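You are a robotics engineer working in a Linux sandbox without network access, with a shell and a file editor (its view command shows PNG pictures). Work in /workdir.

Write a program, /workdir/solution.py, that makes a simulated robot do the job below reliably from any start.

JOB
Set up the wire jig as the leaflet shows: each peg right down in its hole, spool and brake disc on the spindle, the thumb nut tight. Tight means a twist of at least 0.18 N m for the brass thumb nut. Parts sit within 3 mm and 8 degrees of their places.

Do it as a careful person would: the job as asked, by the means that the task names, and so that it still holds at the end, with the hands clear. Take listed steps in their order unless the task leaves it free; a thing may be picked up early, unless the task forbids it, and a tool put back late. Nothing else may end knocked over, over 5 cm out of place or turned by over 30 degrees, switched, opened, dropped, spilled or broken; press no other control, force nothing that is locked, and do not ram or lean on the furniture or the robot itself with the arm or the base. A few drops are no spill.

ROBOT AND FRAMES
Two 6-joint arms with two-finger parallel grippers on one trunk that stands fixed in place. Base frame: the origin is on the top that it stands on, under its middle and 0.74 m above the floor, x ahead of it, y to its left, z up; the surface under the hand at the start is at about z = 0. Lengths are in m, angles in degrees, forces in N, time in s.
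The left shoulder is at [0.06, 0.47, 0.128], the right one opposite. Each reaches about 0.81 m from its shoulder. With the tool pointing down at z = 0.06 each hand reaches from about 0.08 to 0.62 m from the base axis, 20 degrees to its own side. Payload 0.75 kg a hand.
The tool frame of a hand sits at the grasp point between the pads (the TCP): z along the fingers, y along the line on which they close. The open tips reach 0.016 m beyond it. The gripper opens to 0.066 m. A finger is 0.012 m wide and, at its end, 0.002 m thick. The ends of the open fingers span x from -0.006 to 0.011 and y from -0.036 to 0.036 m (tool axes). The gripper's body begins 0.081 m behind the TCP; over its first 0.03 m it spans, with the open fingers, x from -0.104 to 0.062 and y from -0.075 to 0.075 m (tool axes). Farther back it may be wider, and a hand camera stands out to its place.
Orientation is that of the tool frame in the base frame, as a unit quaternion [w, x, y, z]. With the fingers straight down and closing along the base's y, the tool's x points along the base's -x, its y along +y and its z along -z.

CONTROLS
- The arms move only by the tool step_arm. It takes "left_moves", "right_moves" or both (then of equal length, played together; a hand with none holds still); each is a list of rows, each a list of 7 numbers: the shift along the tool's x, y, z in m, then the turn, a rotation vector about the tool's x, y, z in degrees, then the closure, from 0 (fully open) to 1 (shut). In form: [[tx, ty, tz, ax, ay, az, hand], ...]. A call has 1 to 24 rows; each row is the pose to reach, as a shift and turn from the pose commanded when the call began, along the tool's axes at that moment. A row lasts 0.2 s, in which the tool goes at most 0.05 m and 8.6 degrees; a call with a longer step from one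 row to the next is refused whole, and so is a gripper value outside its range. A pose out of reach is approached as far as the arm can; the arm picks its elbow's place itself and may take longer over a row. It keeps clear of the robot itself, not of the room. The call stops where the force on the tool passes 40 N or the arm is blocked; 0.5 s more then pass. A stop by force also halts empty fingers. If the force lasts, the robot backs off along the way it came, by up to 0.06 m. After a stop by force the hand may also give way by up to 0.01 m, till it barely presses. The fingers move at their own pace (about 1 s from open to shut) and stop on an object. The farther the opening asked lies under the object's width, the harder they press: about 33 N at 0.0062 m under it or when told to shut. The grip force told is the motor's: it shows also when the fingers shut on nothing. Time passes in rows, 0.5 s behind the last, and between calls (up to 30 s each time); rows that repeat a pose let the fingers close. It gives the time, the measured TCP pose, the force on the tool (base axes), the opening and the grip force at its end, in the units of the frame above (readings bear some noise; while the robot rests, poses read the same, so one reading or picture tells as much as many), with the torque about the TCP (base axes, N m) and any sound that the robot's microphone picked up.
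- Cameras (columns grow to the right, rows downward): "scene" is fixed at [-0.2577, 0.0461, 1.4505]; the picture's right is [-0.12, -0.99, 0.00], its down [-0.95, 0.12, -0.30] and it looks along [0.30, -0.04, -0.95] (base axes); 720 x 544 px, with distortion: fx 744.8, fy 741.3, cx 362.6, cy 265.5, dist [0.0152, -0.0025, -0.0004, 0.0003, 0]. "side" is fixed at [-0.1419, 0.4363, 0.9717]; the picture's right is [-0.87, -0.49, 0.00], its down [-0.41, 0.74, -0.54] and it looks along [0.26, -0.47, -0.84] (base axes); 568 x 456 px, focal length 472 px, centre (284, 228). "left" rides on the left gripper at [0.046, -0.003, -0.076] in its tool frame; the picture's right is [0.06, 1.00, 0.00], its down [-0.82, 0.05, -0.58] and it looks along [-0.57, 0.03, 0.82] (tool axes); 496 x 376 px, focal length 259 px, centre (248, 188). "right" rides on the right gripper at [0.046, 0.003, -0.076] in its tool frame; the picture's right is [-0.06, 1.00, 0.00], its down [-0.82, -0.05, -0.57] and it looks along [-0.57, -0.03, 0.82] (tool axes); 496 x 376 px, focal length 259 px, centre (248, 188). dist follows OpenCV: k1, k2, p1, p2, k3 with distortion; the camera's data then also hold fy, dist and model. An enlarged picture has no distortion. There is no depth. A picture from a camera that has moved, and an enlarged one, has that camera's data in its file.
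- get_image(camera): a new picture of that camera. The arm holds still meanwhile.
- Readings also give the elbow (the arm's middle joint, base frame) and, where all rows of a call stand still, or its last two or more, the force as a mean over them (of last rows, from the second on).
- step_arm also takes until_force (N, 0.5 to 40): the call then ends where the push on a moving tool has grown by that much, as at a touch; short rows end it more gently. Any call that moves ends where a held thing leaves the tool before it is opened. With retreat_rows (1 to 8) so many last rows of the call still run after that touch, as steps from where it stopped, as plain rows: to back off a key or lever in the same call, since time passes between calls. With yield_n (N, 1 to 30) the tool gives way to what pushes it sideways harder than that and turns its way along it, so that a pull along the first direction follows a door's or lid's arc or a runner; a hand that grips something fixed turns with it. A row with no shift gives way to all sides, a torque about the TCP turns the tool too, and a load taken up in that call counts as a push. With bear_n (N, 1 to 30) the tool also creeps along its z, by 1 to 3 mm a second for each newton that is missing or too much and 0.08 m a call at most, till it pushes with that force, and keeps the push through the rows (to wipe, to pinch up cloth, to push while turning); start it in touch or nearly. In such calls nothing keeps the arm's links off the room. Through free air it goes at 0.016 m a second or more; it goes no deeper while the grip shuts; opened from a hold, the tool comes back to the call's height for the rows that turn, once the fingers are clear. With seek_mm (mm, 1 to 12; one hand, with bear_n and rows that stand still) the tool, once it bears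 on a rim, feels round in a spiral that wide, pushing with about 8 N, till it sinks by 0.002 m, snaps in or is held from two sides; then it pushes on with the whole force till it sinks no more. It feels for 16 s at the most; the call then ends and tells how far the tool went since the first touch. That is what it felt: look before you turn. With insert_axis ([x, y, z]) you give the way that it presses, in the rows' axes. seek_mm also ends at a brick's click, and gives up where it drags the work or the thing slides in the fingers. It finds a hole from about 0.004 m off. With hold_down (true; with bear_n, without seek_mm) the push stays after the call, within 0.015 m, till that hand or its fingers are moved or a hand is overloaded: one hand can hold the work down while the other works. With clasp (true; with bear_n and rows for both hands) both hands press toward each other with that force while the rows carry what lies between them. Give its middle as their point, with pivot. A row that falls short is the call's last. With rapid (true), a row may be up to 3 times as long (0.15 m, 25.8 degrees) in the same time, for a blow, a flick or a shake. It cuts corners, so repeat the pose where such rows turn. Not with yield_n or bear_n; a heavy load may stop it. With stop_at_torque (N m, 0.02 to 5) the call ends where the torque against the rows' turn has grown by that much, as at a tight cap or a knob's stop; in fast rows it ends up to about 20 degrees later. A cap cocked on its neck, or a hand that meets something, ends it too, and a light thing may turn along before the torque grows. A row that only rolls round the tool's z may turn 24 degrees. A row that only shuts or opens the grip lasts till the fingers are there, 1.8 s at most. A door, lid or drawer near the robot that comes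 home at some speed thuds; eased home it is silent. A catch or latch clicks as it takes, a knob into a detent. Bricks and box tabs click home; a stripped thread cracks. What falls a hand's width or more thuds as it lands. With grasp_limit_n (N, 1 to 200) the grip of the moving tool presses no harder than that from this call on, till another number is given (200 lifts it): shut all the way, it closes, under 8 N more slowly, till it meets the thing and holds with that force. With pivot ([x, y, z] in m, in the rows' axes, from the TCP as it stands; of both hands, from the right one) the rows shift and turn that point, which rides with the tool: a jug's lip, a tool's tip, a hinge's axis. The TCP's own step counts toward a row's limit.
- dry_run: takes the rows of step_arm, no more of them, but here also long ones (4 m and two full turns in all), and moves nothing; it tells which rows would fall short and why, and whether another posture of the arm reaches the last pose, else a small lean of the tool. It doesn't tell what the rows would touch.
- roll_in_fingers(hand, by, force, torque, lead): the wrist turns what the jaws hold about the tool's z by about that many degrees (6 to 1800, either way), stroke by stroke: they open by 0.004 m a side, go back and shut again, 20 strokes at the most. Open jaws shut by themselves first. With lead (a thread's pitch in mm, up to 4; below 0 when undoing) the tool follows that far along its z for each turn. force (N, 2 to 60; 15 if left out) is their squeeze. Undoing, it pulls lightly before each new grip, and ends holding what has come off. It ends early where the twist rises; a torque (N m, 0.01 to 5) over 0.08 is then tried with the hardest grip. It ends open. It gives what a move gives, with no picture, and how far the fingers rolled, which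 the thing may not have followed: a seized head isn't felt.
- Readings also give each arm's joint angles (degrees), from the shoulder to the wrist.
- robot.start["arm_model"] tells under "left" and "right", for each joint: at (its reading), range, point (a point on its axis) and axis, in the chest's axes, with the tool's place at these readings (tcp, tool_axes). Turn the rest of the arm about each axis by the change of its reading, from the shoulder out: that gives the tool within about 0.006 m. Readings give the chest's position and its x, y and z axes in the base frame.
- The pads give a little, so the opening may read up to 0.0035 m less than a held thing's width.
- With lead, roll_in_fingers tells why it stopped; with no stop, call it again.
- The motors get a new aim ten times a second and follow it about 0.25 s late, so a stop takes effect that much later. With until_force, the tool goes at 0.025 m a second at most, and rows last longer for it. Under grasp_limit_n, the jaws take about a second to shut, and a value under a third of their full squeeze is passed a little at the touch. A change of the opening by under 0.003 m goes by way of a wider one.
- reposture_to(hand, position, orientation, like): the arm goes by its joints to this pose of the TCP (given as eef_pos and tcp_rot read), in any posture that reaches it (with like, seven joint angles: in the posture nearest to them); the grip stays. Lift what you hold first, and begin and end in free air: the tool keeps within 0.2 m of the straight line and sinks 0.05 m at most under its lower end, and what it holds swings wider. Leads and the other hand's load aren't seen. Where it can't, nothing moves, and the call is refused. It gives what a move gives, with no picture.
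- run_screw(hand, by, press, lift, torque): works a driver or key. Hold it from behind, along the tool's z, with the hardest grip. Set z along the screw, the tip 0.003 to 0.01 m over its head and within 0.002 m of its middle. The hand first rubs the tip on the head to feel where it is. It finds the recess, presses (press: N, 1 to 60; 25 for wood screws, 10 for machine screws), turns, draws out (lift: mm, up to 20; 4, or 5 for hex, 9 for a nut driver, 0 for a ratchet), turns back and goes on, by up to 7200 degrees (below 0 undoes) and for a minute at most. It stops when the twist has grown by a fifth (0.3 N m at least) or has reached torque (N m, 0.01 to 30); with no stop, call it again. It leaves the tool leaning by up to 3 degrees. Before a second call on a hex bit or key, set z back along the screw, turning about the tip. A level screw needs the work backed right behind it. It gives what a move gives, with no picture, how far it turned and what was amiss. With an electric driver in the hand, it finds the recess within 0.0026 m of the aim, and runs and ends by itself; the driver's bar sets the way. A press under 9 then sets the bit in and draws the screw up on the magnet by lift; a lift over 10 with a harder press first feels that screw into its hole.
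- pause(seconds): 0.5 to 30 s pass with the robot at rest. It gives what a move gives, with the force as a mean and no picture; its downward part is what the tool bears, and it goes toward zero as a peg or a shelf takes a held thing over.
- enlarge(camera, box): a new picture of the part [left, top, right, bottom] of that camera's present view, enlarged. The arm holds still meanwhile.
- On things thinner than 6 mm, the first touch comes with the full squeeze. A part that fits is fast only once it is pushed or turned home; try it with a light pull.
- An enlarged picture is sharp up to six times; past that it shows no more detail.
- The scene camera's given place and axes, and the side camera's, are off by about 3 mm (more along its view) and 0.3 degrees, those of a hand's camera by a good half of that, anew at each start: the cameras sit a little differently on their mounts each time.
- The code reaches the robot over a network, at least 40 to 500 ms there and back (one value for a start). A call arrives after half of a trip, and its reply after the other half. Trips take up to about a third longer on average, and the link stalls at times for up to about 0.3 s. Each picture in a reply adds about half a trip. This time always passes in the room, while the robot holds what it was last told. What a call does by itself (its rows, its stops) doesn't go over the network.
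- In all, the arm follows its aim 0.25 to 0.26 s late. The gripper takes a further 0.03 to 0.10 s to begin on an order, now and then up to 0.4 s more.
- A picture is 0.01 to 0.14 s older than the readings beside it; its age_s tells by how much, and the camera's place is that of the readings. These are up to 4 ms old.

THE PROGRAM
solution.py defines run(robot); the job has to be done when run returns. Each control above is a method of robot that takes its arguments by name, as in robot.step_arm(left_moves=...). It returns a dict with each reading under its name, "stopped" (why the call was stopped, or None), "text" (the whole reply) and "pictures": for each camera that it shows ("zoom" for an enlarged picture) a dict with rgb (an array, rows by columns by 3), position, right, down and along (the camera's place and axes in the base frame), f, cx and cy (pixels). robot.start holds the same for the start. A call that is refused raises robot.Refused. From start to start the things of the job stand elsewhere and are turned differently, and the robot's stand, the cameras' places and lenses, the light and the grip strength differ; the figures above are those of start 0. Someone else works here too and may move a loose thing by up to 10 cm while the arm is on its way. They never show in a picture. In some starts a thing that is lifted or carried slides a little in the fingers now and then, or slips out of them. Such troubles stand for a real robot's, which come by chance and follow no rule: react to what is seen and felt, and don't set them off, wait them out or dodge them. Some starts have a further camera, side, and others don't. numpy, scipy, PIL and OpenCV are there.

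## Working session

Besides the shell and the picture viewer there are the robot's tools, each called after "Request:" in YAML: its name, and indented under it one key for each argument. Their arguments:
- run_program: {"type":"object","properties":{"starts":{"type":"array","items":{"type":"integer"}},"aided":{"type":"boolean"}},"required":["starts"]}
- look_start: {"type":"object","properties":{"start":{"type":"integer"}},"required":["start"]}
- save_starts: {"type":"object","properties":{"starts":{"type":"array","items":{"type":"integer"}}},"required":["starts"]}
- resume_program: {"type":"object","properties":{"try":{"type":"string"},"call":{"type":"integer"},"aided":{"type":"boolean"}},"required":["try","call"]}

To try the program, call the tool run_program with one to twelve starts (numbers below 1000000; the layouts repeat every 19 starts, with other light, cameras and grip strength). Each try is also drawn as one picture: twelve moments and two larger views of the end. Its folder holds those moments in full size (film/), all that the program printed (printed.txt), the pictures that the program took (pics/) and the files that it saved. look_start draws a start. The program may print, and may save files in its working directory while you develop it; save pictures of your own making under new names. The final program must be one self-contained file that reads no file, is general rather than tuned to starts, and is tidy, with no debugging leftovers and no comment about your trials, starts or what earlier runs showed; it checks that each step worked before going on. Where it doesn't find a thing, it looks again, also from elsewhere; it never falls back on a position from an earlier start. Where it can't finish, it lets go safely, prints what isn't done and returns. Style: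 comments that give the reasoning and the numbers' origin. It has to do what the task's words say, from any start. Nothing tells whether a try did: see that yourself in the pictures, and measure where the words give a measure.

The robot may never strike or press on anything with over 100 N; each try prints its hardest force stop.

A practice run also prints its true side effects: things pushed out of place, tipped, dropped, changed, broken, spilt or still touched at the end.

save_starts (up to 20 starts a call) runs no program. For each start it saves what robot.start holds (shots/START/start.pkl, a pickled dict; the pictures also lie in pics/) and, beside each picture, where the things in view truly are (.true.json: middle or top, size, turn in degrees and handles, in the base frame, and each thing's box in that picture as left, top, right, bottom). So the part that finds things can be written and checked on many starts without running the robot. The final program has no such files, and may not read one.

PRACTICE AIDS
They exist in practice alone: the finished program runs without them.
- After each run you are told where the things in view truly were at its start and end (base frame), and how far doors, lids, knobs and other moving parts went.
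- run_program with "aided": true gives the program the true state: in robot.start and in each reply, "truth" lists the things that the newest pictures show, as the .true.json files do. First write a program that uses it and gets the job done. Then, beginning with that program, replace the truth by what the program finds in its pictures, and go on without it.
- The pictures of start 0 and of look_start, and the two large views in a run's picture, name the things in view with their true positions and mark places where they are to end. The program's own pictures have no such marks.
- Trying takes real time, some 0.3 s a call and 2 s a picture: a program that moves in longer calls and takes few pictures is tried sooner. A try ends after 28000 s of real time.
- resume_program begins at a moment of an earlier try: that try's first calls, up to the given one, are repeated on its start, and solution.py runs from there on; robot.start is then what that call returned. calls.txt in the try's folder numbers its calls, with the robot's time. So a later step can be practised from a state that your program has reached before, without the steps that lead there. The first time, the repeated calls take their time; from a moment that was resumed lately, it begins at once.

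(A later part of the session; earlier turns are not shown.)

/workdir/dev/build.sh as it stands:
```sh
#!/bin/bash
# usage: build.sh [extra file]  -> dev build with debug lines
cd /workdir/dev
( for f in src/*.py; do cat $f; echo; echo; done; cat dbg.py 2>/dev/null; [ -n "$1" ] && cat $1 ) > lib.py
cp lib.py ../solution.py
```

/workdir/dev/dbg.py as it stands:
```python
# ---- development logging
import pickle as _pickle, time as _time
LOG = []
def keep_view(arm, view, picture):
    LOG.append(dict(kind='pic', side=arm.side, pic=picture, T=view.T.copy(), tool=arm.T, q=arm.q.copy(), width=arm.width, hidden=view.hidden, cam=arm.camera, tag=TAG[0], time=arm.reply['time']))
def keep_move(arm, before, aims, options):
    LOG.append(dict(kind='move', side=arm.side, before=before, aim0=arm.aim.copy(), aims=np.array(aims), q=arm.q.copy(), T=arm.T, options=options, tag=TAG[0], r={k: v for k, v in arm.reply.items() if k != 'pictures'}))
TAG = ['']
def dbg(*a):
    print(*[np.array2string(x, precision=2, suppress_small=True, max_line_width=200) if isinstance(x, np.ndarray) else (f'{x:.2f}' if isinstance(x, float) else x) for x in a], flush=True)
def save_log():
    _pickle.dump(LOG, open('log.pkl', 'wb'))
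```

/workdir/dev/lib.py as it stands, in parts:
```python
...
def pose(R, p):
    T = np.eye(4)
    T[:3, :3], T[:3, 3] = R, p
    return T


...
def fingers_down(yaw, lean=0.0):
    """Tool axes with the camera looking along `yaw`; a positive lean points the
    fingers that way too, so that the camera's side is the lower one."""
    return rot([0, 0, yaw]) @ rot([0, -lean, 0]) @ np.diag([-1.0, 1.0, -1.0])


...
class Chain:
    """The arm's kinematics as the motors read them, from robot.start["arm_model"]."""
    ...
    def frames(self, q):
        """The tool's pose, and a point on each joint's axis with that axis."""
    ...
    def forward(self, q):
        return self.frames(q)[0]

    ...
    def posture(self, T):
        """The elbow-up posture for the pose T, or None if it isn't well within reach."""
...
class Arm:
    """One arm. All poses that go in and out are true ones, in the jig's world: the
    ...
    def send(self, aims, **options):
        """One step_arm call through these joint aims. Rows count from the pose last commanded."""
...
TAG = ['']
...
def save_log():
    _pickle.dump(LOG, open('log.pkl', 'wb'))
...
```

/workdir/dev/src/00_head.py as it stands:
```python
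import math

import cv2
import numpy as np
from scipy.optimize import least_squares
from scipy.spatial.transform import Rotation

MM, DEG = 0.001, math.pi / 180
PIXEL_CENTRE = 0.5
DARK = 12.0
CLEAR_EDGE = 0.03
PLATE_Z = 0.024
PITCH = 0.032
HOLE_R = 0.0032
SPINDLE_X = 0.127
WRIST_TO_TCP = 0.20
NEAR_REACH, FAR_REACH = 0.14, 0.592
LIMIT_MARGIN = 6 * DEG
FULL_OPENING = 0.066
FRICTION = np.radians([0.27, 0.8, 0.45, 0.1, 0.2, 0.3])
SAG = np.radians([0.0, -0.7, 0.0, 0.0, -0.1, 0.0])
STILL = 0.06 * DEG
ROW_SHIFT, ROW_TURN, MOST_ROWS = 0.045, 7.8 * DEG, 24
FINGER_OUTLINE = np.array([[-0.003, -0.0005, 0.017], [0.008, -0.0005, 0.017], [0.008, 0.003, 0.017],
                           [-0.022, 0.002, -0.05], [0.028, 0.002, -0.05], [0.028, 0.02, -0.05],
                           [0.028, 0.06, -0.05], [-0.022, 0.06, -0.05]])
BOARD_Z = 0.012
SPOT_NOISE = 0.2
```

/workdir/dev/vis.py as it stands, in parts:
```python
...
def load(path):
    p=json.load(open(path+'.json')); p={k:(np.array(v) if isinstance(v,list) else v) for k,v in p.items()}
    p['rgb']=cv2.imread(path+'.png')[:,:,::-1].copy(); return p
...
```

```bash
cd /workdir && cat > /tmp/l.py <<'E'
import pickle,sys,numpy as np
np.set_printoptions(precision=2,suppress=True,linewidth=220)
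L=pickle.load(open(sys.argv[1],'rb'))
for e in L:
    if e['kind']=='move' and len(e['aims'])<=3:
        d=np.degrees
        print(e['tag'][:12].ljust(12),len(e['aims']),'daim',d(e['aims'][-1]-e['aim0']),'dq',d(e['q']-e['before']),'aim-q',d(e['aims'][-1]-e['q']))
E
python3 /tmp/l.py runs/006_start0/log.pkl | head -60; python3 -c "
import pickle
s=pickle.load(open('shots/0/start.pkl','rb'))
print(s['arm_model']['left']); print(s['text'])
"
```

```text
black down   3 daim [-1.67  7.43  3.99 -0.14 -9.5  -2.09] dq [-1.74  6.83  4.21  0.05 -9.85 -2.1 ] aim-q [ 0.13  0.44 -0.07 -0.22  0.19  0.27]
black down   3 daim [ 0.54  3.58  2.17 -0.18 -5.33  0.6 ] dq [-0.09  3.76  2.15 -0.1  -5.31  0.16] aim-q [ 0.76 -0.08 -0.05 -0.18  0.08  0.71]
black down   1 daim [ 0.49 -1.6  -0.9  -0.08  0.4   0.41] dq [ 0.47 -0.73 -0.08 -0.17  0.43  0.71] aim-q [ 0.29 -0.94 -0.87 -0.01  0.05 -0.  ]
black down   1 daim [ 0.    1.6  -0.42  0.2   0.   -0.6 ] dq [ 0.16  0.47 -0.07 -0.11 -0.34 -0.04] aim-q [ 0.11  0.19 -0.8   0.31  0.39 -0.56]
black down   1 daim [-0.52  0.09 -0.35  0.21  0.29 -0.26] dq [-0.2   0.33 -0.41  0.51  0.27 -0.67] aim-q [-0.21 -0.13 -0.39 -0.2   0.11  0.12]
black down   2 daim [0. 0. 0. 0. 0. 0.] dq [-0.15  0.   -0.1   0.13  0.04 -0.33] aim-q [-0.06 -0.14 -0.29 -0.23  0.06  0.45]
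black lift   3 daim [ 0.   -5.57 -5.54  0.36 11.3  -0.47] dq [ 0.03 -5.92 -5.28  0.24 11.23 -0.03] aim-q [-0.15 -0.74 -0.43  0.22  0.16 -0.71]
black lift   2 daim [-0.54  1.34  3.64  0.   -4.57  0.61] dq [-0.32  1.23  2.58  0.22 -4.2   0.1 ] aim-q [-0.45 -0.7   0.92 -0.26 -0.67  0.4 ]
black hover  3 daim [-0.12  1.34  2.43 -0.2  -3.67  0.06] dq [-0.04  0.99  2.17 -0.24 -3.37  0.17] aim-q [-0.35 -0.39  0.59 -0.06 -0.43  0.21]
black hover  1 daim [-0.13 -1.6   0.14  0.   -0.13  0.  ] dq [ 0.01  0.15  0.25 -0.16 -0.43  0.05] aim-q [-0.42 -2.14  0.33  0.1  -0.    0.16]
black hover  1 daim [-0.15 -0.64 -0.9   0.2   0.4  -0.56] dq [-0.09 -0.31 -0.46  0.28  0.57 -0.16] aim-q [-0.33 -1.83 -0.1   0.02 -0.17 -0.24]
black hover  1 daim [ 0.   -0.33  0.9  -0.2  -0.4   0.  ] dq [-0.14 -0.34  0.01 -0.05 -0.33 -0.19] aim-q [-0.13 -1.49  0.78 -0.13 -0.24 -0.05]
black seek   2 daim [0. 0. 0. 0. 0. 0.] dq [ 0.22 -0.38  1.86 -0.06 -3.39 -0.06] aim-q [-0.35 -1.11 -1.41 -0.04  3.15  0.01]
black seek   2 daim [0. 0. 0. 0. 0. 0.] dq [-0.38  0.81  0.13  0.1  -0.26 -0.29] aim-q [ 0.12 -1.95 -0.55 -0.14  0.34  0.31]
red down     3 daim [-1.68  6.93  3.62  0.09 -8.43 -2.67] dq [-0.57  6.17  3.2  -0.03 -7.85 -2.14] aim-q [-0.9   0.62  0.08  0.22 -0.46 -0.22]
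red down     3 daim [-0.63  3.69  2.12  0.1  -5.44  0.6 ] dq [-0.37  4.08  2.03  0.07 -5.79  0.28] aim-q [-0.54 -0.29  0.16  0.13  0.05  0.1 ]
red down     1 daim [-0.27 -1.6  -0.9   0.09  0.4  -0.6 ] dq [-0.24 -0.71 -0.01  0.12  0.16 -0.05] aim-q [-0.3  -1.18 -0.73  0.07  0.29 -0.45]
red down     2 daim [0. 0. 0. 0. 0. 0.] dq [ 0.11  0.01 -0.16 -0.33  0.06  0.17] aim-q [-0.38 -1.19 -0.29  0.4   0.04 -0.47]
red lift     3 daim [ 0.48 -5.47 -5.47 -0.29 10.99  0.51] dq [ 0.38 -5.72 -4.94 -0.41 10.47  0.89] aim-q [ 0.01 -1.09 -0.84  0.02  0.63 -0.33]
red lift     2 daim [ 0.54  1.61  3.5   0.16 -4.72  0.6 ] dq [-0.03  1.54  2.37  0.24 -4.31  0.06] aim-q [ 0.37 -0.67  0.84  0.02 -0.72  0.34]
red hover    3 daim [ 0.08  1.59  2.22 -0.2  -3.85  0.  ] dq [ 0.27  1.48  1.77  0.02 -3.35  0.16] aim-q [ 0.07 -0.59  0.85 -0.2  -0.71  0.13]
red hover    1 daim [-0.51 -1.6   0.4  -0.1  -0.41 -0.56] dq [ 0.04 -0.51  0.83 -0.06 -0.98 -0.23] aim-q [-0.48 -1.68  0.02 -0.13  0.27 -0.2 ]
red hover    1 daim [-0.21 -0.18 -0.9   0.    0.57  0.6 ] dq [-0.09 -0.02 -0.09  0.05  0.37  0.16] aim-q [-0.39 -1.65 -0.79 -0.15  0.31  0.24]
red hover    1 daim [-0.12 -0.15 -0.34 -0.08  0.21 -0.6 ] dq [-0.38 -0.08 -0.27 -0.11  0.44 -0.15] aim-q [-0.01 -1.57 -0.52 -0.08 -0.13 -0.21]
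red seek     2 daim [0. 0. 0. 0. 0. 0.] dq [-0.29  0.15  0.12  0.51 -2.61 -1.92] aim-q [ 0.28 -1.65 -0.57 -0.59  2.48  1.7 ]
red seek     2 daim [0. 0. 0. 0. 0. 0.] dq [-1.2   0.68  0.04 -0.28 -0.32 -0.04] aim-q [ 1.52 -2.19 -0.52  0.26  0.56  0.11]
white down   3 daim [ -4.32   7.5    4.98   1.51 -10.44  -4.75] dq [ -4.52   7.03   4.81   1.78 -10.3   -5.31] aim-q [ 0.56  0.28 -0.23 -0.56 -0.01  0.94]
white down   3 daim [ 0.83  3.91  2.88 -0.8  -6.61  1.44] dq [ 1.26  3.57  2.68 -1.29 -6.36  2.43] aim-q [-0.16  0.44 -0.03  0.39 -0.27 -0.69]
white down   1 daim [-0.54  0.34 -0.9   0.49  0.   -0.99] dq [-0.6   0.62 -0.26  0.62 -0.32 -1.44] aim-q [-0.1  -0.17 -0.67 -0.03  0.05  0.15]
white down   2 daim [0. 0. 0. 0. 0. 0.] dq [-0.24  0.23 -0.1   0.12 -0.13 -0.33] aim-q [ 0.14 -0.41 -0.35 -0.15  0.17  0.47]
white lift   3 daim [-0.47 -5.54 -7.34  0.3  12.47 -0.42] dq [-0.21 -4.6  -7.67  0.47 12.1  -0.51] aim-q [-0.53 -1.56 -0.11 -0.07  0.32 -0.21]
white lift   2 daim [ 0.32  1.88  3.16 -0.1  -4.38  0.62] dq [ 0.2   1.89  2.11  0.2  -4.26  0.16] aim-q [ 0.39 -0.68  0.59 -0.37 -0.42  0.51]
white hover  3 daim [ 0.09  1.8   1.91 -0.32 -3.72  0.28] dq [ 0.29  1.61  1.26 -0.43 -2.75  0.43] aim-q [ 0.06 -0.51  0.98  0.   -1.13  0.15]
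white hover  1 daim [-0.5  -1.6   0.53  0.2  -0.83 -0.6 ] dq [-0.05 -0.53  0.98  0.06 -1.34 -0.2 ] aim-q [-0.39 -1.58  0.    0.14  0.21 -0.25]
white hover  1 daim [-0.12 -0.08 -0.9   0.    0.51  0.  ] dq [-0.36 -0.02 -0.33  0.33  0.71 -0.63] aim-q [-0.03 -1.56 -0.57 -0.23 -0.1   0.38]
white hover  1 daim [ 0.54  0.   -0.12 -0.28 -0.4   0.68] dq [ 0.13 -0.06  0.04 -0.41 -0.76  0.97] aim-q [ 0.38 -1.44 -0.6   0.03  0.26  0.01]
white seek   2 daim [0. 0. 0. 0. 0. 0.] dq [-0.18  0.49  0.2   0.94 -3.18 -1.15] aim-q [ 0.45 -1.93 -0.65 -0.91  3.28  1.16]
white seek   2 daim [0. 0. 0. 0. 0. 0.] dq [-0.88  0.91 -0.06 -0.37  0.29  0.07] aim-q [ 1.15 -2.39 -0.44  0.4  -0.06  0.05]
white down   3 daim [-0.69  6.79  2.55 -0.59 -7.26 -0.81] dq [-0.51  5.55  2.7  -0.53 -7.06 -0.5 ] aim-q [ 0.16  0.04  0.18 -0.09 -0.04  0.04]
white down   3 daim [ 0.5   2.72  1.8   0.   -4.53  0.55] dq [ 0.2   2.91  1.35 -0.01 -3.89  0.01] aim-q [ 0.47 -0.15  0.63 -0.08 -0.68  0.58]
white down   1 daim [ 0.2  -1.6   0.18  0.   -0.38  0.28] dq [ 0.15 -0.81  0.36  0.05 -0.55  0.37] aim-q [ 0.32 -0.94  0.27 -0.13 -0.13  0.21]
white down   2 daim [0. 0. 0. 0. 0. 0.] dq [ 0.11 -0.29  0.2  -0.17 -0.11  0.23] aim-q [ 0.16 -0.66  0.07  0.07 -0.02 -0.01]
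white lift   3 daim [ 0.11 -4.9  -4.83 -0.13  9.73  0.28] dq [ 0.65 -5.15 -4.4  -0.22  9.13  0.99] aim-q [-0.27 -0.87 -0.88  0.05  0.62 -0.51]
white lift   2 daim [-0.54  1.14  3.8   0.18 -4.56 -0.1 ] dq [-0.27  1.71  2.02  0.41 -3.84 -0.11] aim-q [-0.4  -0.7   1.33 -0.13 -1.02 -0.29]
white hover  3 daim [-0.09  1.2   2.97 -0.23 -4.01  0.  ] dq [-0.02  0.83  2.48 -0.17 -3.41 -0.18] aim-q [-0.34 -0.33  0.85 -0.16 -0.81 -0.1 ]
white hover  1 daim [-0.11 -1.6   0.4   0.   -0.51  0.59] dq [-0.03 -0.23  0.39 -0.01 -0.75  0.52] aim-q [-0.35 -1.7   0.46 -0.09 -0.06 -0.02]
white hover  1 daim [-0.08 -0.2   0.    0.    0.4  -0.6 ] dq [-0.06 -0.13  0.22  0.03 -0.25 -0.24] aim-q [-0.29 -1.58  0.23 -0.12  0.59 -0.38]
white hover  1 daim [ 0.   -0.08 -0.89 -0.07  0.49 -0.08] dq [-0.09  0.01 -0.05 -0.25  0.67 -0.15] aim-q [-0.18 -1.59 -0.61  0.08 -0.08 -0.24]
white seek   2 daim [0. 0. 0. 0. 0. 0.] dq [-0.   -1.54  3.11  0.06 -4.75 -0.11] aim-q [-0.18  0.04 -3.56  0.02  4.67 -0.13]
white seek   2 daim [0. 0. 0. 0. 0. 0.] dq [-0.01  0.86  0.34  0.22 -0.03 -0.12] aim-q [-0.18 -0.84 -0.76 -0.2   0.12 -0.01]
{'at': [35.73, -13.0, 0.0, 83.63, 0.01, 110.39, 35.64], 'range': [[-175.0, 175.0], [-104.0, 70.0], [0.0, 0.0], [2.0, 178.0], [-175.0, 175.0], [-105.0, 126.0], [-175.0, 175.0]], 'point': [[0.06, 0.47, -0.048], [0.06, 0.47, 0.0], [0.06, 0.47, 0.0], [0.0523, 0.4755, 0.3057], [0.2055, 0.3653, 0.3721], [0.2821, 0.3102, 0.4052], [0.2805, 0.3113, 0.3005]], 'axis': [[0.0, 0.0, -1.0], [0.584, 0.8117, 0.0], [0.0, 0.0, 0.0], [0.584, 0.8117, 0.0], [-0.7658, 0.551, -0.3316], [0.584, 0.8117, -0.0001], [0.0145, -0.0103, 0.9998]], 'slides': [False, False, False, False, False, False, False], 'tcp': [0.2792, 0.3123, 0.2055], 'tool_axes': [[-0.9999, 0.0008, 0.0137], [0.0009, 0.9999, 0.0103], [-0.0137, 0.0103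, -0.9999]]}
time: 0.0
left_eef_pos: [0.279, 0.3123, 0.3333]
left_tcp_rot: [-0.007, 0.0, 1.0, 0.005]
left_contact_force: [-0.3, -0.5, 0.1]
left_ft_torque: [0.01, 0.04, -0.01]
left_grip_width: 0.0659
left_finger_force: 0.1
left_joint angles: [35.7, -13.0, 0.0, 83.6, 0.0, 110.4, 35.6]
left_elbow: [0.0519, 0.476, 0.434]
right_eef_pos: [0.3949, -0.4697, 0.2025]
right_tcp_rot: [-0.009, 0.003, 1.0, 0.0]
right_contact_force: [0.6, 0.0, -0.1]
right_ft_torque: [0.01, 0.01, -0.02]
right_grip_width: 0.0659
right_finger_force: 0.1
right_joint angles: [0.1, -3.7, 0.0, 99.3, 0.0, 85.5, 0.3]
right_elbow: [0.1003, -0.47, 0.431]
chest position: [-0.0, -0.0, 0.128]
chest axes: [[1.0, 0.0, 0.0], [0.0, 1.0, 0.0], [0.0, 0.0, 1.0]]
```

```bash
cd /workdir && sed -i 's/^PLATE_Z = 0.024/PLATE_Z = 0.026/' dev/src/00_head.py && cat > dev/e5.py <<'E'
def raw(arm,aims,**o):
    arm.send(aims,**o); arm.aim=np.array(aims[-1]).copy()
def run(robot):
  try:
    L=Arm(robot,'left'); L.aim=L.q.copy()
    c=np.array([.2,0.0,.12]); d=c-L.chain.shoulder; az=math.atan2(d[1],d[0])
    q=L.chain.posture(pose(fingers_down(az),c)); q0=L.aim.copy()
    TAG[0]='go'; raw(L,[q0+(q-q0)*(k+1)/20 for k in range(20)])
    TAG[0]='still1'
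    for k in range(14): raw(L,[q])
    TAG[0]='still10'
    for k in range(3): raw(L,[q]*10)
    for j in (0,1,2,3,4):
        TAG[0]='j%d'%j; st=[.25,.5,.35,.25,.25][j]
        for s in [1,2,3,4,3,2,1,0,-1,-2,-3,-4,-3,-2,-1,0]:
            a=q.copy(); a[j]+=s*st*DEG; raw(L,[a])
    rng=np.random.default_rng(0)
    for k in range(12):
        TAG[0]='dither'; a=q+rng.normal(0,.5*DEG,6)
        amp=np.radians([.7,1.8,1.2,.5,.6,.6])
        n=12
        raw(L,[a+amp*(1-i/n)*(1 if (i//2)%2 else -1) for i in range(n)]+[a])
    for k in range(12):
        TAG[0]='mono'; a=q+rng.normal(0,.5*DEG,6)
        amp=np.radians([1.5,2.5,2,1.5,1.5,1.5])*[1,1,1,1,-1,1]
        raw(L,[a-amp,a-amp,a-amp*.6,a-amp*.3,a-amp*.1,a])
  finally: save_log()
E
dev/build.sh e5.py
```

```text
(no output)
```

Request:
run_program:
  starts: [0]
  aided: true

```text
start 0: the program ran to its end; ended at 159 s after 122 calls; force stops 0; side effects: none; picture: runs/007_start0/film.png
truly, at the start (base frame, m): large black peg middle [0.145, 0.293, 0.025], turned -115.0 degrees; large black peg middle [0.149, 0.181, 0.025], turned -115.0 degrees; medium red peg middle [0.078, 0.268, 0.025], turned -115.0 degrees; medium red peg middle [0.19, 0.272, 0.025], turned -115.0 degrees; medium red peg middle [0.103, 0.202, 0.025], turned -115.0 degrees; small white peg middle [0.099, 0.314, 0.025], turned -115.0 degrees; small white peg middle [0.169, 0.227, 0.025], turned -115.0 degrees; small white peg middle [0.058, 0.223, 0.025], turned -115.0 degrees; small white peg middle [0.124, 0.248, 0.025], turned -115.0 degrees; jig wire spool middle [0.017, -0.218, 0.013], turned -88.0 degrees; brake disc middle [0.195, -0.263, 0.005], turned 74.0 degrees; brass thumb nut middle [0.122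, -0.251, 0.007], turned 94.0 degrees; brass wire spool middle [0.48, -0.545, 0.013], turned -90.0 degrees; copper wire spool middle [0.51, -0.465, 0.013], turned -90.0 degrees; peg block middle [0.124, 0.248, 0.011], turned -115.0 degrees; leaflet middle [0.463, -0.013, 0.133], turned -89.0 degrees
truly, at the end (base frame, m): large black peg middle [0.145, 0.293, 0.025], turned -115.0 degrees; large black peg middle [0.149, 0.181, 0.025], turned -115.0 degrees; medium red peg middle [0.078, 0.268, 0.025], turned -115.0 degrees; medium red peg middle [0.19, 0.272, 0.025], turned -115.0 degrees; medium red peg middle [0.103, 0.202, 0.025], turned -115.0 degrees; small white peg middle [0.099, 0.314, 0.025], turned -115.0 degrees; small white peg middle [0.169, 0.227, 0.025], turned -115.0 degrees; small white peg middle [0.058, 0.223, 0.025], turned -115.0 degrees; small white peg middle [0.124, 0.248, 0.025], turned -115.0 degrees; jig wire spool middle [0.017, -0.218, 0.013], turned -88.0 degrees; brake disc middle [0.195, -0.263, 0.005], turned 74.0 degrees; brass thumb nut middle [0.122, -0.251, 0.007], turned 94.0 degrees; brass wire spool middle [0.48, -0.545, 0.013], turned -90.0 degrees; copper wire spool middle [0.51, -0.465, 0.013], turned -90.0 degrees; leaflet middle [0.463, -0.013, 0.133], turned -89.0 degrees; peg block middle [0.124, 0.248, 0.011], turned -115.0 degrees
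```

```bash
cd /workdir && cat > dev/a8.py <<'E'
import pickle,sys,numpy as np
sys.path.insert(0,'dev'); from lib import *
np.set_printoptions(precision=2,suppress=True,linewidth=220,floatmode='fixed',sign=' ')
L=pickle.load(open(sys.argv[1],'rb')); S=pickle.load(open('shots/0/start.pkl','rb')); ch=Chain(S,'left')
d=np.degrees; q0=L[0]['aims'][-1]; T0=ch.forward(q0)
for e in L:
    T,p,a=ch.frames(e['q']); J=np.vstack([np.cross(a,T[:3,3]-p).T,a.T]); r=e['r']
    w=np.r_[r['left_contact_force'],r['left_ft_torque']]
    A=ch.forward(e['aims'][-1])
    print(e['tag'].ljust(7),'aim',d(e['aims'][-1]-q0)[:5],'q-aim',d(e['q']-e['aims'][-1]),'tau',J.T@w,'xyz',(T-A)[:3,3]*1e3)
E
python3 dev/a8.py runs/007_start0/log.pkl
```

```text
go      aim [ 0.00  0.00  0.00  0.00  0.00] q-aim [-0.46  0.06  0.72 -0.38  0.07  0.10] tau [ 0.09  0.90  3.49  0.03  2.52  0.08] xyz [ 4.00  4.70 -4.20]
still1  aim [ 0.00  0.00  0.00  0.00  0.00] q-aim [-0.46  0.13  0.61 -0.38  0.11  0.10] tau [ 0.26  0.86  3.33  0.13  2.38  0.09] xyz [ 4.10  4.40 -4.20]
still1  aim [ 0.00  0.00  0.00  0.00  0.00] q-aim [-0.45  0.14  0.56 -0.38  0.14  0.10] tau [ 0.03  0.86  3.15  0.02  2.24  0.08] xyz [ 4.10  4.30 -4.10]
still1  aim [ 0.00  0.00  0.00  0.00  0.00] q-aim [-0.46  0.16  0.49 -0.38  0.19  0.00] tau [-0.34  1.23  3.18 -0.14  2.08  0.06] xyz [ 4.20  4.20 -3.90]
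still1  aim [ 0.00  0.00  0.00  0.00  0.00] q-aim [-0.46  0.18  0.44 -0.38  0.22  0.01] tau [-0.00  1.25  2.98 -0.01  1.89  0.05] xyz [ 4.20  4.10 -3.80]
still1  aim [ 0.00  0.00  0.00  0.00  0.00] q-aim [-0.45  0.20  0.41 -0.38  0.24  0.01] tau [ 0.39  0.62  2.76  0.17  2.02  0.07] xyz [ 4.20  4.00 -3.80]
still1  aim [ 0.00  0.00  0.00  0.00  0.00] q-aim [-0.45  0.22  0.37 -0.38  0.25  0.01] tau [ 0.01  0.54  2.59 -0.01  1.90  0.06] xyz [ 4.20  3.90 -3.80]
still1  aim [ 0.00  0.00  0.00  0.00  0.00] q-aim [-0.47  0.21  0.40 -0.38  0.24 -0.00] tau [ 0.30  0.99  2.86  0.13  1.94  0.09] xyz [ 4.30  4.00 -3.80]
still1  aim [ 0.00  0.00  0.00  0.00  0.00] q-aim [-0.47  0.11  0.56 -0.35  0.02 -0.01] tau [-0.06  0.37  2.22 -0.03  1.71  0.05] xyz [ 4.30  3.90 -3.80]
still1  aim [ 0.00  0.00  0.00  0.00  0.00] q-aim [-0.47  0.13  0.53 -0.35  0.03 -0.01] tau [-0.28  0.46  2.26 -0.09  1.69  0.07] xyz [ 4.30  3.80 -3.80]
still1  aim [ 0.00  0.00  0.00  0.00  0.00] q-aim [-0.46  0.15  0.49 -0.35  0.04 -0.00] tau [-0.16  0.62  2.19 -0.08  1.54  0.10] xyz [ 4.30  3.70 -3.80]
still1  aim [ 0.00  0.00  0.00  0.00  0.00] q-aim [-0.46  0.15  0.49 -0.35  0.04 -0.00] tau [-0.31  0.31  1.76 -0.13  1.33  0.10] xyz [ 4.30  3.70 -3.80]
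still1  aim [ 0.00  0.00  0.00  0.00  0.00] q-aim [-0.46  0.17  0.46 -0.35  0.06 -0.00] tau [-0.25  0.37  1.77 -0.11  1.35  0.07] xyz [ 4.30  3.60 -3.80]
still1  aim [ 0.00  0.00  0.00  0.00  0.00] q-aim [-0.46  0.19  0.42 -0.35  0.07  0.00] tau [-0.27  0.36  1.79 -0.13  1.33  0.06] xyz [ 4.30  3.50 -3.80]
still1  aim [ 0.00  0.00  0.00  0.00  0.00] q-aim [-0.45  0.25  0.31 -0.35  0.13  0.01] tau [ 0.16  0.10  1.68  0.06  1.40  0.07] xyz [ 4.30  3.20 -3.70]
still10 aim [ 0.00  0.00  0.00  0.00  0.00] q-aim [-0.44  0.29  0.24 -0.35  0.16  0.02] tau [ 0.28  0.24  1.39  0.12  1.06  0.07] xyz [ 4.30  3.00 -3.70]
still10 aim [ 0.00  0.00  0.00  0.00  0.00] q-aim [-0.43  0.33  0.17 -0.35  0.18  0.03] tau [ 0.05  0.08  1.24  0.04  1.01  0.13] xyz [ 4.30  2.80 -3.70]
still10 aim [ 0.00  0.00  0.00  0.00  0.00] q-aim [-0.40  0.29  0.27 -0.42  0.04 -0.00] tau [-0.37 -0.20  0.98 -0.11  0.95  0.05] xyz [ 4.30  2.70 -3.80]
j0      aim [ 0.25  0.00  0.00  0.00  0.00] q-aim [-0.41  0.35  0.22 -0.35  0.12 -0.02] tau [-0.60  0.95  3.49 -0.22  2.37 -0.04] xyz [ 4.15  2.71 -4.10]
j0      aim [ 0.50  0.00  0.00  0.00  0.00] q-aim [-0.34  0.37  0.18 -0.60  0.18 -0.08] tau [-0.69  0.11  1.78 -0.33  1.47  0.02] xyz [ 4.41  2.80 -4.10]
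j0      aim [ 0.75  0.00  0.00  0.00  0.00] q-aim [-0.27  0.35  0.15 -0.58  0.07 -0.01] tau [-0.47 -0.14  1.07 -0.31  1.00 -0.11] xyz [ 3.86  2.09 -3.80]
j0      aim [ 1.00  0.00  0.00  0.00  0.00] q-aim [-0.16  0.44  0.02 -0.62  0.44  0.03] tau [-0.35  1.06  3.37 -0.15  2.20  0.00] xyz [ 2.92  2.57 -3.80]
j0      aim [ 0.75  0.00  0.00  0.00  0.00] q-aim [ 0.09  0.38  0.11 -0.60  0.25  0.03] tau [ 0.06  0.21  0.99 -0.05  0.76 -0.03] xyz [ 0.86  1.69 -3.80]
j0      aim [ 0.50  0.00  0.00  0.00  0.00] q-aim [ 0.34  0.30  0.25 -0.58  0.02  0.03] tau [ 0.13 -0.26  0.14  0.03  0.33  0.08] xyz [-1.19  0.90 -3.90]
j0      aim [ 0.25  0.00  0.00  0.00  0.00] q-aim [ 0.37  0.38  0.15 -0.62  0.37  0.14] tau [ 0.42  0.15  1.93  0.22  1.51 -0.00] xyz [-1.55  1.61 -4.00]
j0      aim [ 0.00  0.00  0.00  0.00  0.00] q-aim [ 0.18  0.41  0.10 -0.53  0.32  0.10] tau [ 0.33 -0.28 -0.07  0.09  0.15  0.04] xyz [-0.20  1.60 -4.00]
j0      aim [-0.25  0.00  0.00  0.00  0.00] q-aim [ 0.18  0.43  0.07 -0.51  0.16  0.00] tau [ 0.46 -0.72 -0.86  0.10 -0.30 -0.02] xyz [-0.05  0.98 -4.00]
j0      aim [-0.50  0.00  0.00  0.00  0.00] q-aim [ 0.22  0.45  0.01 -0.35  0.23  0.02] tau [ 0.34 -0.50 -0.25  0.09  0.10  0.06] xyz [-0.90  0.66 -3.90]
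j0      aim [-0.75  0.00  0.00  0.00  0.00] q-aim [ 0.31  0.41 -0.24 -0.38  0.68  0.03] tau [ 0.40  1.19  3.60  0.17  2.36 -0.04] xyz [-1.74  0.93 -2.20]
j0      aim [-1.00  0.00  0.00  0.00  0.00] q-aim [ 0.42  0.39 -0.23 -0.45  0.60 -0.02] tau [ 0.41  0.18  1.63  0.20  1.32  0.02] xyz [-2.28  0.48 -2.10]
j0      aim [-0.75  0.00  0.00  0.00  0.00] q-aim [ 0.17  0.41 -0.25 -0.45  0.59 -0.02] tau [-0.00  0.41  1.76  0.02  1.33 -0.02] xyz [-0.24  1.03 -2.20]
j0      aim [-0.50  0.00  0.00  0.00  0.00] q-aim [-0.08  0.46 -0.33 -0.45  0.63 -0.02] tau [-0.07 -0.27  0.78 -0.04  0.84 -0.05] xyz [ 1.90  1.46 -2.20]
j0      aim [-0.25  0.00  0.00  0.00  0.00] q-aim [-0.35  0.46 -0.33 -0.42  0.46  0.12] tau [-0.12  0.11  1.71  0.01  1.33  0.03] xyz [ 4.15  1.58 -2.20]
j0      aim [ 0.00  0.00  0.00  0.00  0.00] q-aim [-0.34  0.55 -0.37 -0.38  0.66 -0.04] tau [ 0.00  1.26  3.42 -0.01  2.16 -0.01] xyz [ 3.80  2.00 -2.80]
j1      aim [ 0.00  0.50  0.00  0.00  0.00] q-aim [-0.31  0.12 -0.43 -0.40  0.24 -0.00] tau [ 0.00 -1.13 -0.57 -0.01  0.16 -0.00] xyz [ 4.13  0.21  1.18]
j1      aim [ 0.00  1.00  0.00  0.00  0.00] q-aim [-0.09  0.01 -0.23 -0.72  0.19  0.01] tau [-0.07 -0.66  0.03 -0.06  0.32  0.00] xyz [ 3.26  0.60  1.16]
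j1      aim [ 0.00  1.50  0.00  0.00  0.00] q-aim [-0.12 -0.22 -0.02 -0.42 -0.10  0.03] tau [ 0.13 -1.67 -1.22 -0.02 -0.13  0.03] xyz [ 2.51  0.24  1.94]
j1      aim [ 0.00  2.00  0.00  0.00  0.00] q-aim [-0.12  0.02  0.01 -0.40  0.13  0.03] tau [ 0.13 -1.12  0.02  0.03  0.63 -0.02] xyz [ 2.17  1.15 -0.19]
j1      aim [ 0.00  1.50  0.00  0.00  0.00] q-aim [-0.11  0.55 -0.04 -0.43  0.30  0.04] tau [-0.34  0.29  1.33 -0.14  0.91 -0.09] xyz [ 2.01  1.74 -4.47]
j1      aim [ 0.00  1.00  0.00  0.00  0.00] q-aim [-0.09  1.04 -0.05 -0.56  0.14  0.08] tau [ 0.06 -0.53 -1.74 -0.02 -1.11 -0.06] xyz [ 2.46  1.39 -8.64]
j1      aim [ 0.00  0.50  0.00  0.00  0.00] q-aim [-0.09  1.54 -0.06 -0.56  0.15  0.08] tau [-0.08  1.26 -0.10 -0.10 -0.78 -0.13] xyz [  2.43   1.51 -12.82]
j1      aim [ 0.00  0.00  0.00  0.00  0.00] q-aim [-0.12  1.81  0.05 -0.47  0.20  0.05] tau [ 0.15  1.39 -0.60 -0.03 -1.19 -0.09] xyz [  2.10   2.10 -15.70]
j1      aim [ 0.00 -0.50  0.00  0.00  0.00] q-aim [-0.05  1.61 -0.19 -0.58  0.23  0.12] tau [-0.48  0.00 -2.55 -0.19 -2.07 -0.07] xyz [  2.29   0.95 -12.78]
j1      aim [ 0.00 -1.00  0.00  0.00  0.00] q-aim [-0.02  1.60 -0.02 -0.70  0.22  0.18] tau [-0.18  0.19 -1.75 -0.18 -1.55 -0.05] xyz [  2.18   1.56 -13.56]
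j1      aim [ 0.00 -1.50  0.00  0.00  0.00] q-aim [-0.08  1.91 -0.02 -0.47  0.52  0.07] tau [ 0.40  1.94  1.00  0.07 -0.22 -0.07] xyz [  1.69   2.44 -16.24]
j1      aim [ 0.00 -2.00  0.00  0.00  0.00] q-aim [ 0.00  2.02 -0.12 -0.65  0.58  0.18] tau [-0.52  2.20  1.05 -0.19 -0.30 -0.10] xyz [  1.71   2.08 -16.62]
j1      aim [ 0.00 -1.50  0.00  0.00  0.00] q-aim [-0.03  1.55 -0.25 -0.58  0.20  0.14] tau [ 0.15  0.16 -2.39  0.08 -2.02 -0.07] xyz [  2.29   0.34 -11.94]
j1      aim [ 0.00 -1.00  0.00  0.00  0.00] q-aim [-0.05  1.04 -0.23 -0.53  0.45  0.11] tau [-0.10  0.59  1.21 -0.11  0.69 -0.02] xyz [ 1.98  1.26 -7.66]
j1      aim [ 0.00 -0.50  0.00  0.00  0.00] q-aim [-0.09  0.56 -0.32 -0.35  0.37  0.05] tau [ 0.08  0.14  0.99  0.00  0.70  0.01] xyz [ 1.89  0.55 -3.18]
j1      aim [ 0.00  0.00  0.00  0.00  0.00] q-aim [-0.06  0.02 -0.22 -0.42  0.23  0.09] tau [-0.24 -0.70 -0.02 -0.07  0.39  0.01] xyz [ 1.90  0.40  1.00]
j2      aim [ 0.00  0.00  0.35  0.00  0.00] q-aim [-0.05 -0.01 -0.28 -0.51  0.03  0.11] tau [-0.04 -1.50 -1.36  0.05 -0.32  0.03] xyz [ 2.43 -0.44  1.51]
j2      aim [ 0.00  0.00  0.70  0.00  0.00] q-aim [-0.03  0.27 -0.82 -0.53  0.67  0.13] tau [ 0.09 -1.13 -0.34  0.04  0.24 -0.01] xyz [ 2.36 -0.48  1.90]
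j2      aim [ 0.00  0.00  1.05  0.00  0.00] q-aim [-0.03  0.24 -0.60 -0.56  0.30  0.14] tau [-0.00 -1.45 -1.36  0.03 -0.33  0.02] xyz [ 2.49 -0.84  1.09]
j2      aim [ 0.00  0.00  1.40  0.00  0.00] q-aim [-0.09  0.49 -0.62 -0.45  0.63  0.06] tau [-0.47 -0.37  0.28 -0.21  0.47 -0.01] xyz [ 2.33  0.29 -0.93]
j2      aim [ 0.00  0.00  1.05  0.00  0.00] q-aim [-0.08  0.57 -0.38 -0.47  0.82  0.08] tau [-0.28  0.69  3.09 -0.07  2.16 -0.00] xyz [ 1.79  1.96 -2.81]
j2      aim [ 0.00  0.00  0.70  0.00  0.00] q-aim [-0.06  0.53 -0.00 -0.68  0.56  0.13] tau [-0.14  1.03  2.73  0.03  1.68 -0.01] xyz [ 2.16  2.82 -4.40]
j2      aim [ 0.00  0.00  0.35  0.00  0.00] q-aim [-0.05  0.54  0.13 -0.68  0.19  0.14] tau [ 0.31 -0.20 -0.14  0.14 -0.02 -0.05] xyz [ 2.23  2.06 -5.29]
j2      aim [ 0.00  0.00  0.00  0.00  0.00] q-aim [-0.04  0.56  0.01 -0.74  0.55  0.16] tau [-0.42  0.95  3.19 -0.14  2.09 -0.01] xyz [ 2.20  2.80 -4.80]
j2      aim [ 0.00  0.00 -0.35  0.00  0.00] q-aim [-0.03  0.52  0.11 -0.44  0.47  0.12] tau [-0.23  1.28  3.31 -0.15  2.04  0.01] xyz [ 1.08  2.63 -5.02]
j2      aim [ 0.00  0.00 -0.70  0.00  0.00] q-aim [-0.01  0.56  0.15 -0.63  0.30  0.17] tau [-0.07  0.61  1.56 -0.03  1.08 -0.08] xyz [ 1.65  2.34 -5.64]
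j2      aim [ 0.00  0.00 -1.05  0.00  0.00] q-aim [-0.05  0.51  0.05 -0.58  0.49  0.12] tau [-0.01  1.06  3.14  0.02  2.04 -0.05] xyz [ 1.74  2.55 -4.67]
j2      aim [ 0.00  0.00 -1.40  0.00  0.00] q-aim [-0.00  0.52  0.26 -0.67  0.12  0.18] tau [-0.27  0.48  1.06 -0.15  0.69 -0.09] xyz [ 1.82  2.14 -5.82]
j2      aim [ 0.00  0.00 -1.05  0.00  0.00] q-aim [-0.05  0.50 -0.08 -0.56  0.47  0.12] tau [ 0.10  0.50  2.42 -0.01  1.72 -0.07] xyz [ 1.83  1.95 -3.87]
j2      aim [ 0.00  0.00 -0.70  0.00  0.00] q-aim [ 0.02  0.53 -0.44 -0.67  0.11  0.20] tau [ 0.35 -1.33 -1.44  0.10 -0.46 -0.08] xyz [ 2.45 -0.76 -2.24]
j2      aim [ 0.00  0.00 -0.35  0.00  0.00] q-aim [-0.02  0.57 -0.82 -0.69  0.26  0.16] tau [-0.05 -1.28 -1.81  0.03 -0.92 -0.04] xyz [ 3.18 -1.67 -0.62]
j2      aim [ 0.00  0.00  0.00  0.00  0.00] q-aim [-0.02  0.58 -0.75 -0.53  0.42  0.14] tau [-0.09 -1.00 -1.76 -0.12 -0.92 -0.04] xyz [ 2.40 -1.00 -1.10]
j3      aim [ 0.00  0.00  0.00  0.25  0.00] q-aim [-0.02  0.54 -0.63 -0.78  0.34  0.15] tau [ 0.11 -1.13 -1.63 -0.07 -0.73 -0.01] xyz [ 3.13 -0.55 -1.40]
j3      aim [ 0.00  0.00  0.00  0.50  0.00] q-aim [-0.00  0.54 -0.60 -0.78  0.27  0.12] tau [-0.18 -1.26 -1.37 -0.14 -0.48 -0.05] xyz [ 3.05 -0.71 -1.51]
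j3      aim [ 0.00  0.00  0.00  0.75  0.00] q-aim [ 0.03  0.58 -0.66 -0.80  0.39  0.28] tau [ 0.19 -0.62 -0.85 -0.01 -0.44 -0.02] xyz [ 2.78 -0.56 -1.62]
j3      aim [ 0.00  0.00  0.00  1.00  0.00] q-aim [ 0.04  0.58 -0.63 -1.05  0.37  0.29] tau [-0.22 -0.72 -1.20 -0.24 -0.64 -0.08] xyz [ 3.50 -0.31 -1.73]
j3      aim [ 0.00  0.00  0.00  0.75  0.00] q-aim [-0.02  0.57 -0.60 -0.63  0.37  0.21] tau [-0.55 -0.57 -0.36 -0.30 -0.03 -0.06] xyz [ 2.58 -0.46 -1.82]
j3      aim [ 0.00  0.00  0.00  0.50  0.00] q-aim [-0.02  0.56 -0.55 -0.38  0.34  0.21] tau [-0.14 -1.38 -2.02 -0.09 -0.96  0.01] xyz [ 1.75 -0.61 -1.91]
j3      aim [ 0.00  0.00  0.00  0.25  0.00] q-aim [-0.02  0.58 -0.56 -0.13  0.32  0.21] tau [ 0.35 -1.21 -1.83  0.15 -0.84 -0.01] xyz [ 0.93 -0.95 -2.10]
j3      aim [ 0.00  0.00  0.00  0.00  0.00] q-aim [-0.02  0.62 -0.64 -0.51  0.68  0.14] tau [-0.03 -0.07  1.43  0.01  1.17 -0.08] xyz [ 1.90  0.30 -2.00]
j3      aim [ 0.00  0.00  0.00 -0.25  0.00] q-aim [-0.02  0.62 -0.64 -0.26  0.68  0.14] tau [ 0.41 -0.51  0.20  0.18  0.39 -0.07] xyz [ 1.07  0.05 -2.00]
j3      aim [ 0.00  0.00  0.00 -0.50  0.00] q-aim [ 0.00  0.59 -0.53 -0.38  0.30  0.13] tau [ 0.26 -0.24  0.37  0.11  0.45 -0.06] xyz [ 1.55 -0.69 -2.31]
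j3      aim [ 0.00  0.00  0.00 -0.75  0.00] q-aim [ 0.00  0.66 -0.63 -0.13  0.33  0.13] tau [-0.36 -0.83 -1.07 -0.05 -0.39  0.03] xyz [ 0.82 -1.24 -2.42]
j3      aim [ 0.00  0.00  0.00 -1.00  0.00] q-aim [ 0.03  0.58 -0.49 -0.48  0.43  0.24] tau [-0.23 -0.58 -0.20 -0.05  0.09 -0.03] xyz [ 1.49 -0.08 -2.43]
j3      aim [ 0.00  0.00  0.00 -0.75  0.00] q-aim [ 0.02  0.59 -0.49 -0.73  0.42  0.23] tau [-0.04 -0.75 -0.22 -0.01  0.21 -0.04] xyz [ 2.42  0.16 -2.52]
j3      aim [ 0.00  0.00  0.00 -0.50  0.00] q-aim [ 0.04  0.63 -0.54 -0.57  0.41  0.19] tau [ 0.34 -0.09  0.21  0.10  0.32  0.04] xyz [ 1.75 -0.29 -2.61]
j3      aim [ 0.00  0.00  0.00 -0.25  0.00] q-aim [-0.03  0.57 -0.44 -0.63  0.23  0.10] tau [ 0.02 -0.44 -0.59 -0.07 -0.19  0.01] xyz [ 2.57 -0.25 -2.60]
j3      aim [ 0.00  0.00  0.00  0.00  0.00] q-aim [-0.00  0.66 -0.55 -0.81  0.35  0.11] tau [ 0.03 -0.83 -0.88 -0.08 -0.37 -0.06] xyz [ 3.00 -0.20 -2.80]
j4      aim [ 0.00  0.00  0.00  0.00  0.25] q-aim [-0.01  0.53 -0.29 -0.58  0.09  0.16] tau [ 0.11 -0.27  0.19 -0.00  0.27  0.02] xyz [ 2.25 -0.23 -3.00]
j4      aim [ 0.00  0.00  0.00  0.00  0.50] q-aim [-0.01  0.55 -0.31 -0.58 -0.17  0.17] tau [-0.27 -1.16 -2.00 -0.17 -1.03  0.02] xyz [ 2.50 -1.17 -3.11]
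j4      aim [ 0.00  0.00  0.00  0.00  0.75] q-aim [ 0.02  0.67 -0.51 -0.74  0.21  0.21] tau [-0.09 -0.34  0.01 -0.00  0.14 -0.01] xyz [ 2.65 -0.61 -3.12]
j4      aim [ 0.00  0.00  0.00  0.00  1.00] q-aim [ 0.02  0.68 -0.49 -0.74 -0.06  0.21] tau [-0.16 -1.09 -2.07 -0.05 -1.11 -0.06] xyz [ 2.90 -1.44 -3.23]
j4      aim [ 0.00  0.00  0.00  0.00  0.75] q-aim [ 0.03  0.66 -0.42 -0.74  0.14  0.22] tau [ 0.57 -0.64 -0.29  0.23  0.08 -0.07] xyz [ 2.55 -0.51 -3.42]
j4      aim [ 0.00  0.00  0.00  0.00  0.50] q-aim [-0.00  0.68 -0.46 -0.67  0.50  0.18] tau [ 0.22 -0.12  1.13  0.10  1.05 -0.03] xyz [ 2.30  0.53 -3.41]
j4      aim [ 0.00  0.00  0.00  0.00  0.25] q-aim [ 0.04  0.66 -0.41 -0.63  0.39  0.21] tau [-0.38  0.04 -0.19 -0.29 -0.21 -0.06] xyz [ 1.85  0.26 -3.50]
j4      aim [ 0.00  0.00  0.00  0.00  0.00] q-aim [ 0.03  0.62 -0.37 -0.60  0.48  0.20] tau [ 0.27 -0.25 -0.19  0.06  0.03  0.04] xyz [ 1.70  0.70 -3.40]
j4      aim [ 0.00  0.00  0.00  0.00 -0.25] q-aim [-0.00  0.60 -0.31 -0.51  0.63  0.16] tau [ 0.63 -0.21 -0.30  0.15 -0.08  0.01] xyz [ 1.45  1.44 -3.50]
j4      aim [ 0.00  0.00  0.00  0.00 -0.50] q-aim [ 0.02  0.67 -0.37 -0.70  0.43  0.21] tau [ 0.04 -0.96 -1.98 -0.00 -1.11 -0.01] xyz [ 2.10  0.67 -3.81]
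j4      aim [ 0.00  0.00  0.00  0.00 -0.75] q-aim [ 0.04  0.65 -0.24 -0.60  0.50  0.22] tau [-0.22 -0.11  0.22 -0.14  0.16 -0.04] xyz [ 1.45  1.31 -4.31]
j4      aim [ 0.00  0.00  0.00  0.00 -1.00] q-aim [ 0.04  0.68 -0.29 -0.58  0.61  0.22] tau [-0.25 -0.03 -0.03 -0.11  0.07  0.03] xyz [ 1.30  1.44 -4.33]
j4      aim [ 0.00  0.00  0.00  0.00 -0.75] q-aim [-0.01  0.66 -0.26 -0.58  0.35  0.16] tau [-0.30  0.54  1.28 -0.13  0.73 -0.06] xyz [ 1.95  0.81 -4.31]
j4      aim [ 0.00  0.00  0.00  0.00 -0.50] q-aim [-0.01  0.66 -0.26 -0.58  0.10  0.16] tau [-0.48  0.09  0.51 -0.20  0.39 -0.06] xyz [ 2.20 -0.03 -4.31]
j4      aim [ 0.00  0.00  0.00  0.00 -0.25] q-aim [ 0.00  0.72 -0.42 -0.56  0.36  0.17] tau [ 0.25  0.09  0.08  0.07 -0.02 -0.08] xyz [ 1.95  0.14 -4.00]
j4      aim [ 0.00  0.00  0.00  0.00  0.00] q-aim [-0.00  0.66 -0.34 -0.60  0.41  0.17] tau [-0.06  0.58  1.23 -0.03  0.67 -0.06] xyz [ 2.00  0.70 -3.90]
dither  aim [ 0.06 -0.07  0.32  0.05 -0.27] q-aim [ 0.02  0.74  0.02 -0.66  0.56  0.08] tau [ 0.32  0.82  1.91  0.18  1.20 -0.05] xyz [ 1.41  2.70 -6.41]
dither  aim [ 0.65  0.47 -0.35 -0.63 -0.31] q-aim [-0.01  0.72 -0.17 -0.59  0.70  0.16] tau [-0.09  1.77  3.30 -0.04  1.80  0.04] xyz [ 1.57  2.38 -5.27]
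dither  aim [-1.16 -0.11 -0.62 -0.37 -0.27] q-aim [ 0.18  0.91 -0.31 -0.49  0.60  0.28] tau [ 0.55  0.83  0.54  0.20  0.09  0.01] xyz [-0.11  0.91 -6.20]
dither  aim [ 0.21  0.52 -0.06  0.68 -0.33] q-aim [-0.23  1.26 -0.73 -0.60  0.99 -0.22] tau [-0.56  0.63  0.61 -0.19  0.24 -0.08] xyz [ 3.67  1.75 -7.08]
dither  aim [ 0.45  0.05 -0.37 -0.46 -0.23] q-aim [-0.01  0.91 -0.43 -0.56  0.84 -0.01] tau [ 0.44  1.44  2.42  0.11  1.35 -0.04] xyz [ 1.62  1.73 -5.54]
dither  aim [-0.50 -0.10 -0.08  0.27  0.11] q-aim [-0.00  1.15 -0.38 -0.46  0.60  0.00] tau [ 0.20  0.68  0.46  0.08  0.07  0.03] xyz [ 1.36  1.10 -7.81]
dither  aim [-0.33 -0.06  0.39  0.75 -0.63] q-aim [ 0.03  0.82 -0.35 -0.75  0.40 -0.08] tau [-0.42  0.69  0.48 -0.25  0.02 -0.04] xyz [ 2.23  0.75 -5.24]
dither  aim [ 0.67  0.39  0.13 -0.16  0.73] q-aim [-0.07  1.07 -0.45 -0.58  0.57 -0.02] tau [ 0.07  0.73  0.54 -0.09  0.04  0.01] xyz [ 2.38  1.01 -6.72]
dither  aim [ 0.90  0.66  0.18 -0.60 -0.00] q-aim [-0.06  1.24 -0.42 -0.59  0.40 -0.10] tau [-0.02  0.72  0.08 -0.11 -0.36 -0.05] xyz [ 2.44  0.62 -8.37]
dither  aim [-0.64  0.20  0.21  0.35 -0.59] q-aim [-0.05  0.75 -0.08 -0.52  0.63  0.00] tau [ 0.35  1.12  2.34  0.07  1.36 -0.04] xyz [ 1.54  2.61 -6.00]
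dither  aim [-0.22 -0.58  0.87 -0.25  0.16] q-aim [-0.11  1.02 -0.31 -0.44  0.63 -0.17] tau [-0.17  1.14  1.33 -0.15  0.48  0.00] xyz [ 2.01  1.68 -7.00]
dither  aim [ 0.79  0.66  0.32 -1.10  0.03] q-aim [-0.04  1.11 -0.43 -0.60  0.47  0.04] tau [-0.34  0.41  0.07 -0.18 -0.20  0.02] xyz [ 2.28  0.73 -7.17]
mono    aim [ 0.50 -0.31  0.91 -0.66 -0.33] q-aim [-0.11  0.12 -0.39 -0.85  0.12 -0.17] tau [-0.62 -1.63 -0.99 -0.42  0.05 -0.12] xyz [ 4.09 -0.13  1.06]
mono    aim [ 0.02  1.00  0.09 -0.32 -0.19] q-aim [-0.18  0.26 -0.79 -0.81  0.43 -0.18] tau [-0.24 -1.45 -1.20 -0.22 -0.24 -0.10] xyz [ 4.65 -0.52  1.86]
mono    aim [-0.64  0.32  0.29  0.65 -0.38] q-aim [-0.21  0.15 -0.66 -1.00  0.39 -0.25] tau [-0.27 -1.52 -1.18 -0.24 -0.14 -0.10] xyz [ 5.39  0.18  2.09]
mono    aim [-0.14  0.79 -0.22 -0.37  0.12] q-aim [-0.13  0.01 -0.34 -0.88  0.28 -0.10] tau [-0.00 -1.37 -0.99 -0.14 -0.09 -0.13] xyz [ 4.11  0.71  1.72]
mono    aim [ 0.08 -0.29 -0.67 -0.70  0.25] q-aim [-0.46  0.07 -0.48 -0.66  0.27 -0.45] tau [-0.42 -0.69 -0.38 -0.29 -0.01 -0.08] xyz [ 6.28  0.81  1.99]
mono    aim [-0.08 -0.54  0.44 -0.64 -0.36] q-aim [-0.33  0.09 -0.29 -0.77  0.12 -0.11] tau [-0.10 -1.42 -0.98 -0.19 -0.03 -0.11] xyz [ 5.47  0.84  0.75]
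mono    aim [-1.13  0.19 -0.29  0.05 -0.04] q-aim [-0.11 -0.01 -0.41 -0.84  0.27  0.01] tau [-0.56 -1.38 -1.17 -0.34 -0.21 -0.07] xyz [ 3.87  0.40  2.25]
mono    aim [ 0.35 -0.38  0.71  0.36  0.42] q-aim [-0.22  0.28 -0.94 -0.80  0.67 -0.15] tau [-0.22 -1.76 -1.35 -0.24 -0.16 -0.14] xyz [ 4.90 -0.29  2.51]
mono    aim [ 0.39  0.42  0.04 -0.71 -0.07] q-aim [-0.30  0.42 -0.66 -0.61  0.38 -0.38] tau [-0.84 -0.34  0.53 -0.48  0.59 -0.09] xyz [ 4.87 -0.03 -0.21]
mono    aim [-0.71  0.13 -0.28 -0.51 -0.52] q-aim [-0.21  0.25 -0.67 -0.77  0.33 -0.05] tau [ 0.09 -1.93 -1.48 -0.12 -0.20 -0.11] xyz [ 4.79 -0.23  1.42]
mono    aim [ 0.18  0.66 -0.01  0.52  0.70] q-aim [-0.23 -0.15 -0.19 -0.82 -0.07 -0.18] tau [-0.13 -2.73 -1.80 -0.18 -0.07 -0.11] xyz [ 4.91  0.31  2.27]
mono    aim [-1.18  0.61  0.17  0.21  0.19] q-aim [-0.02 -0.22 -0.13 -0.92  0.17 -0.06] tau [-0.14 -1.53 -1.29 -0.17 -0.27 -0.11] xyz [ 3.18  1.01  2.52]
```

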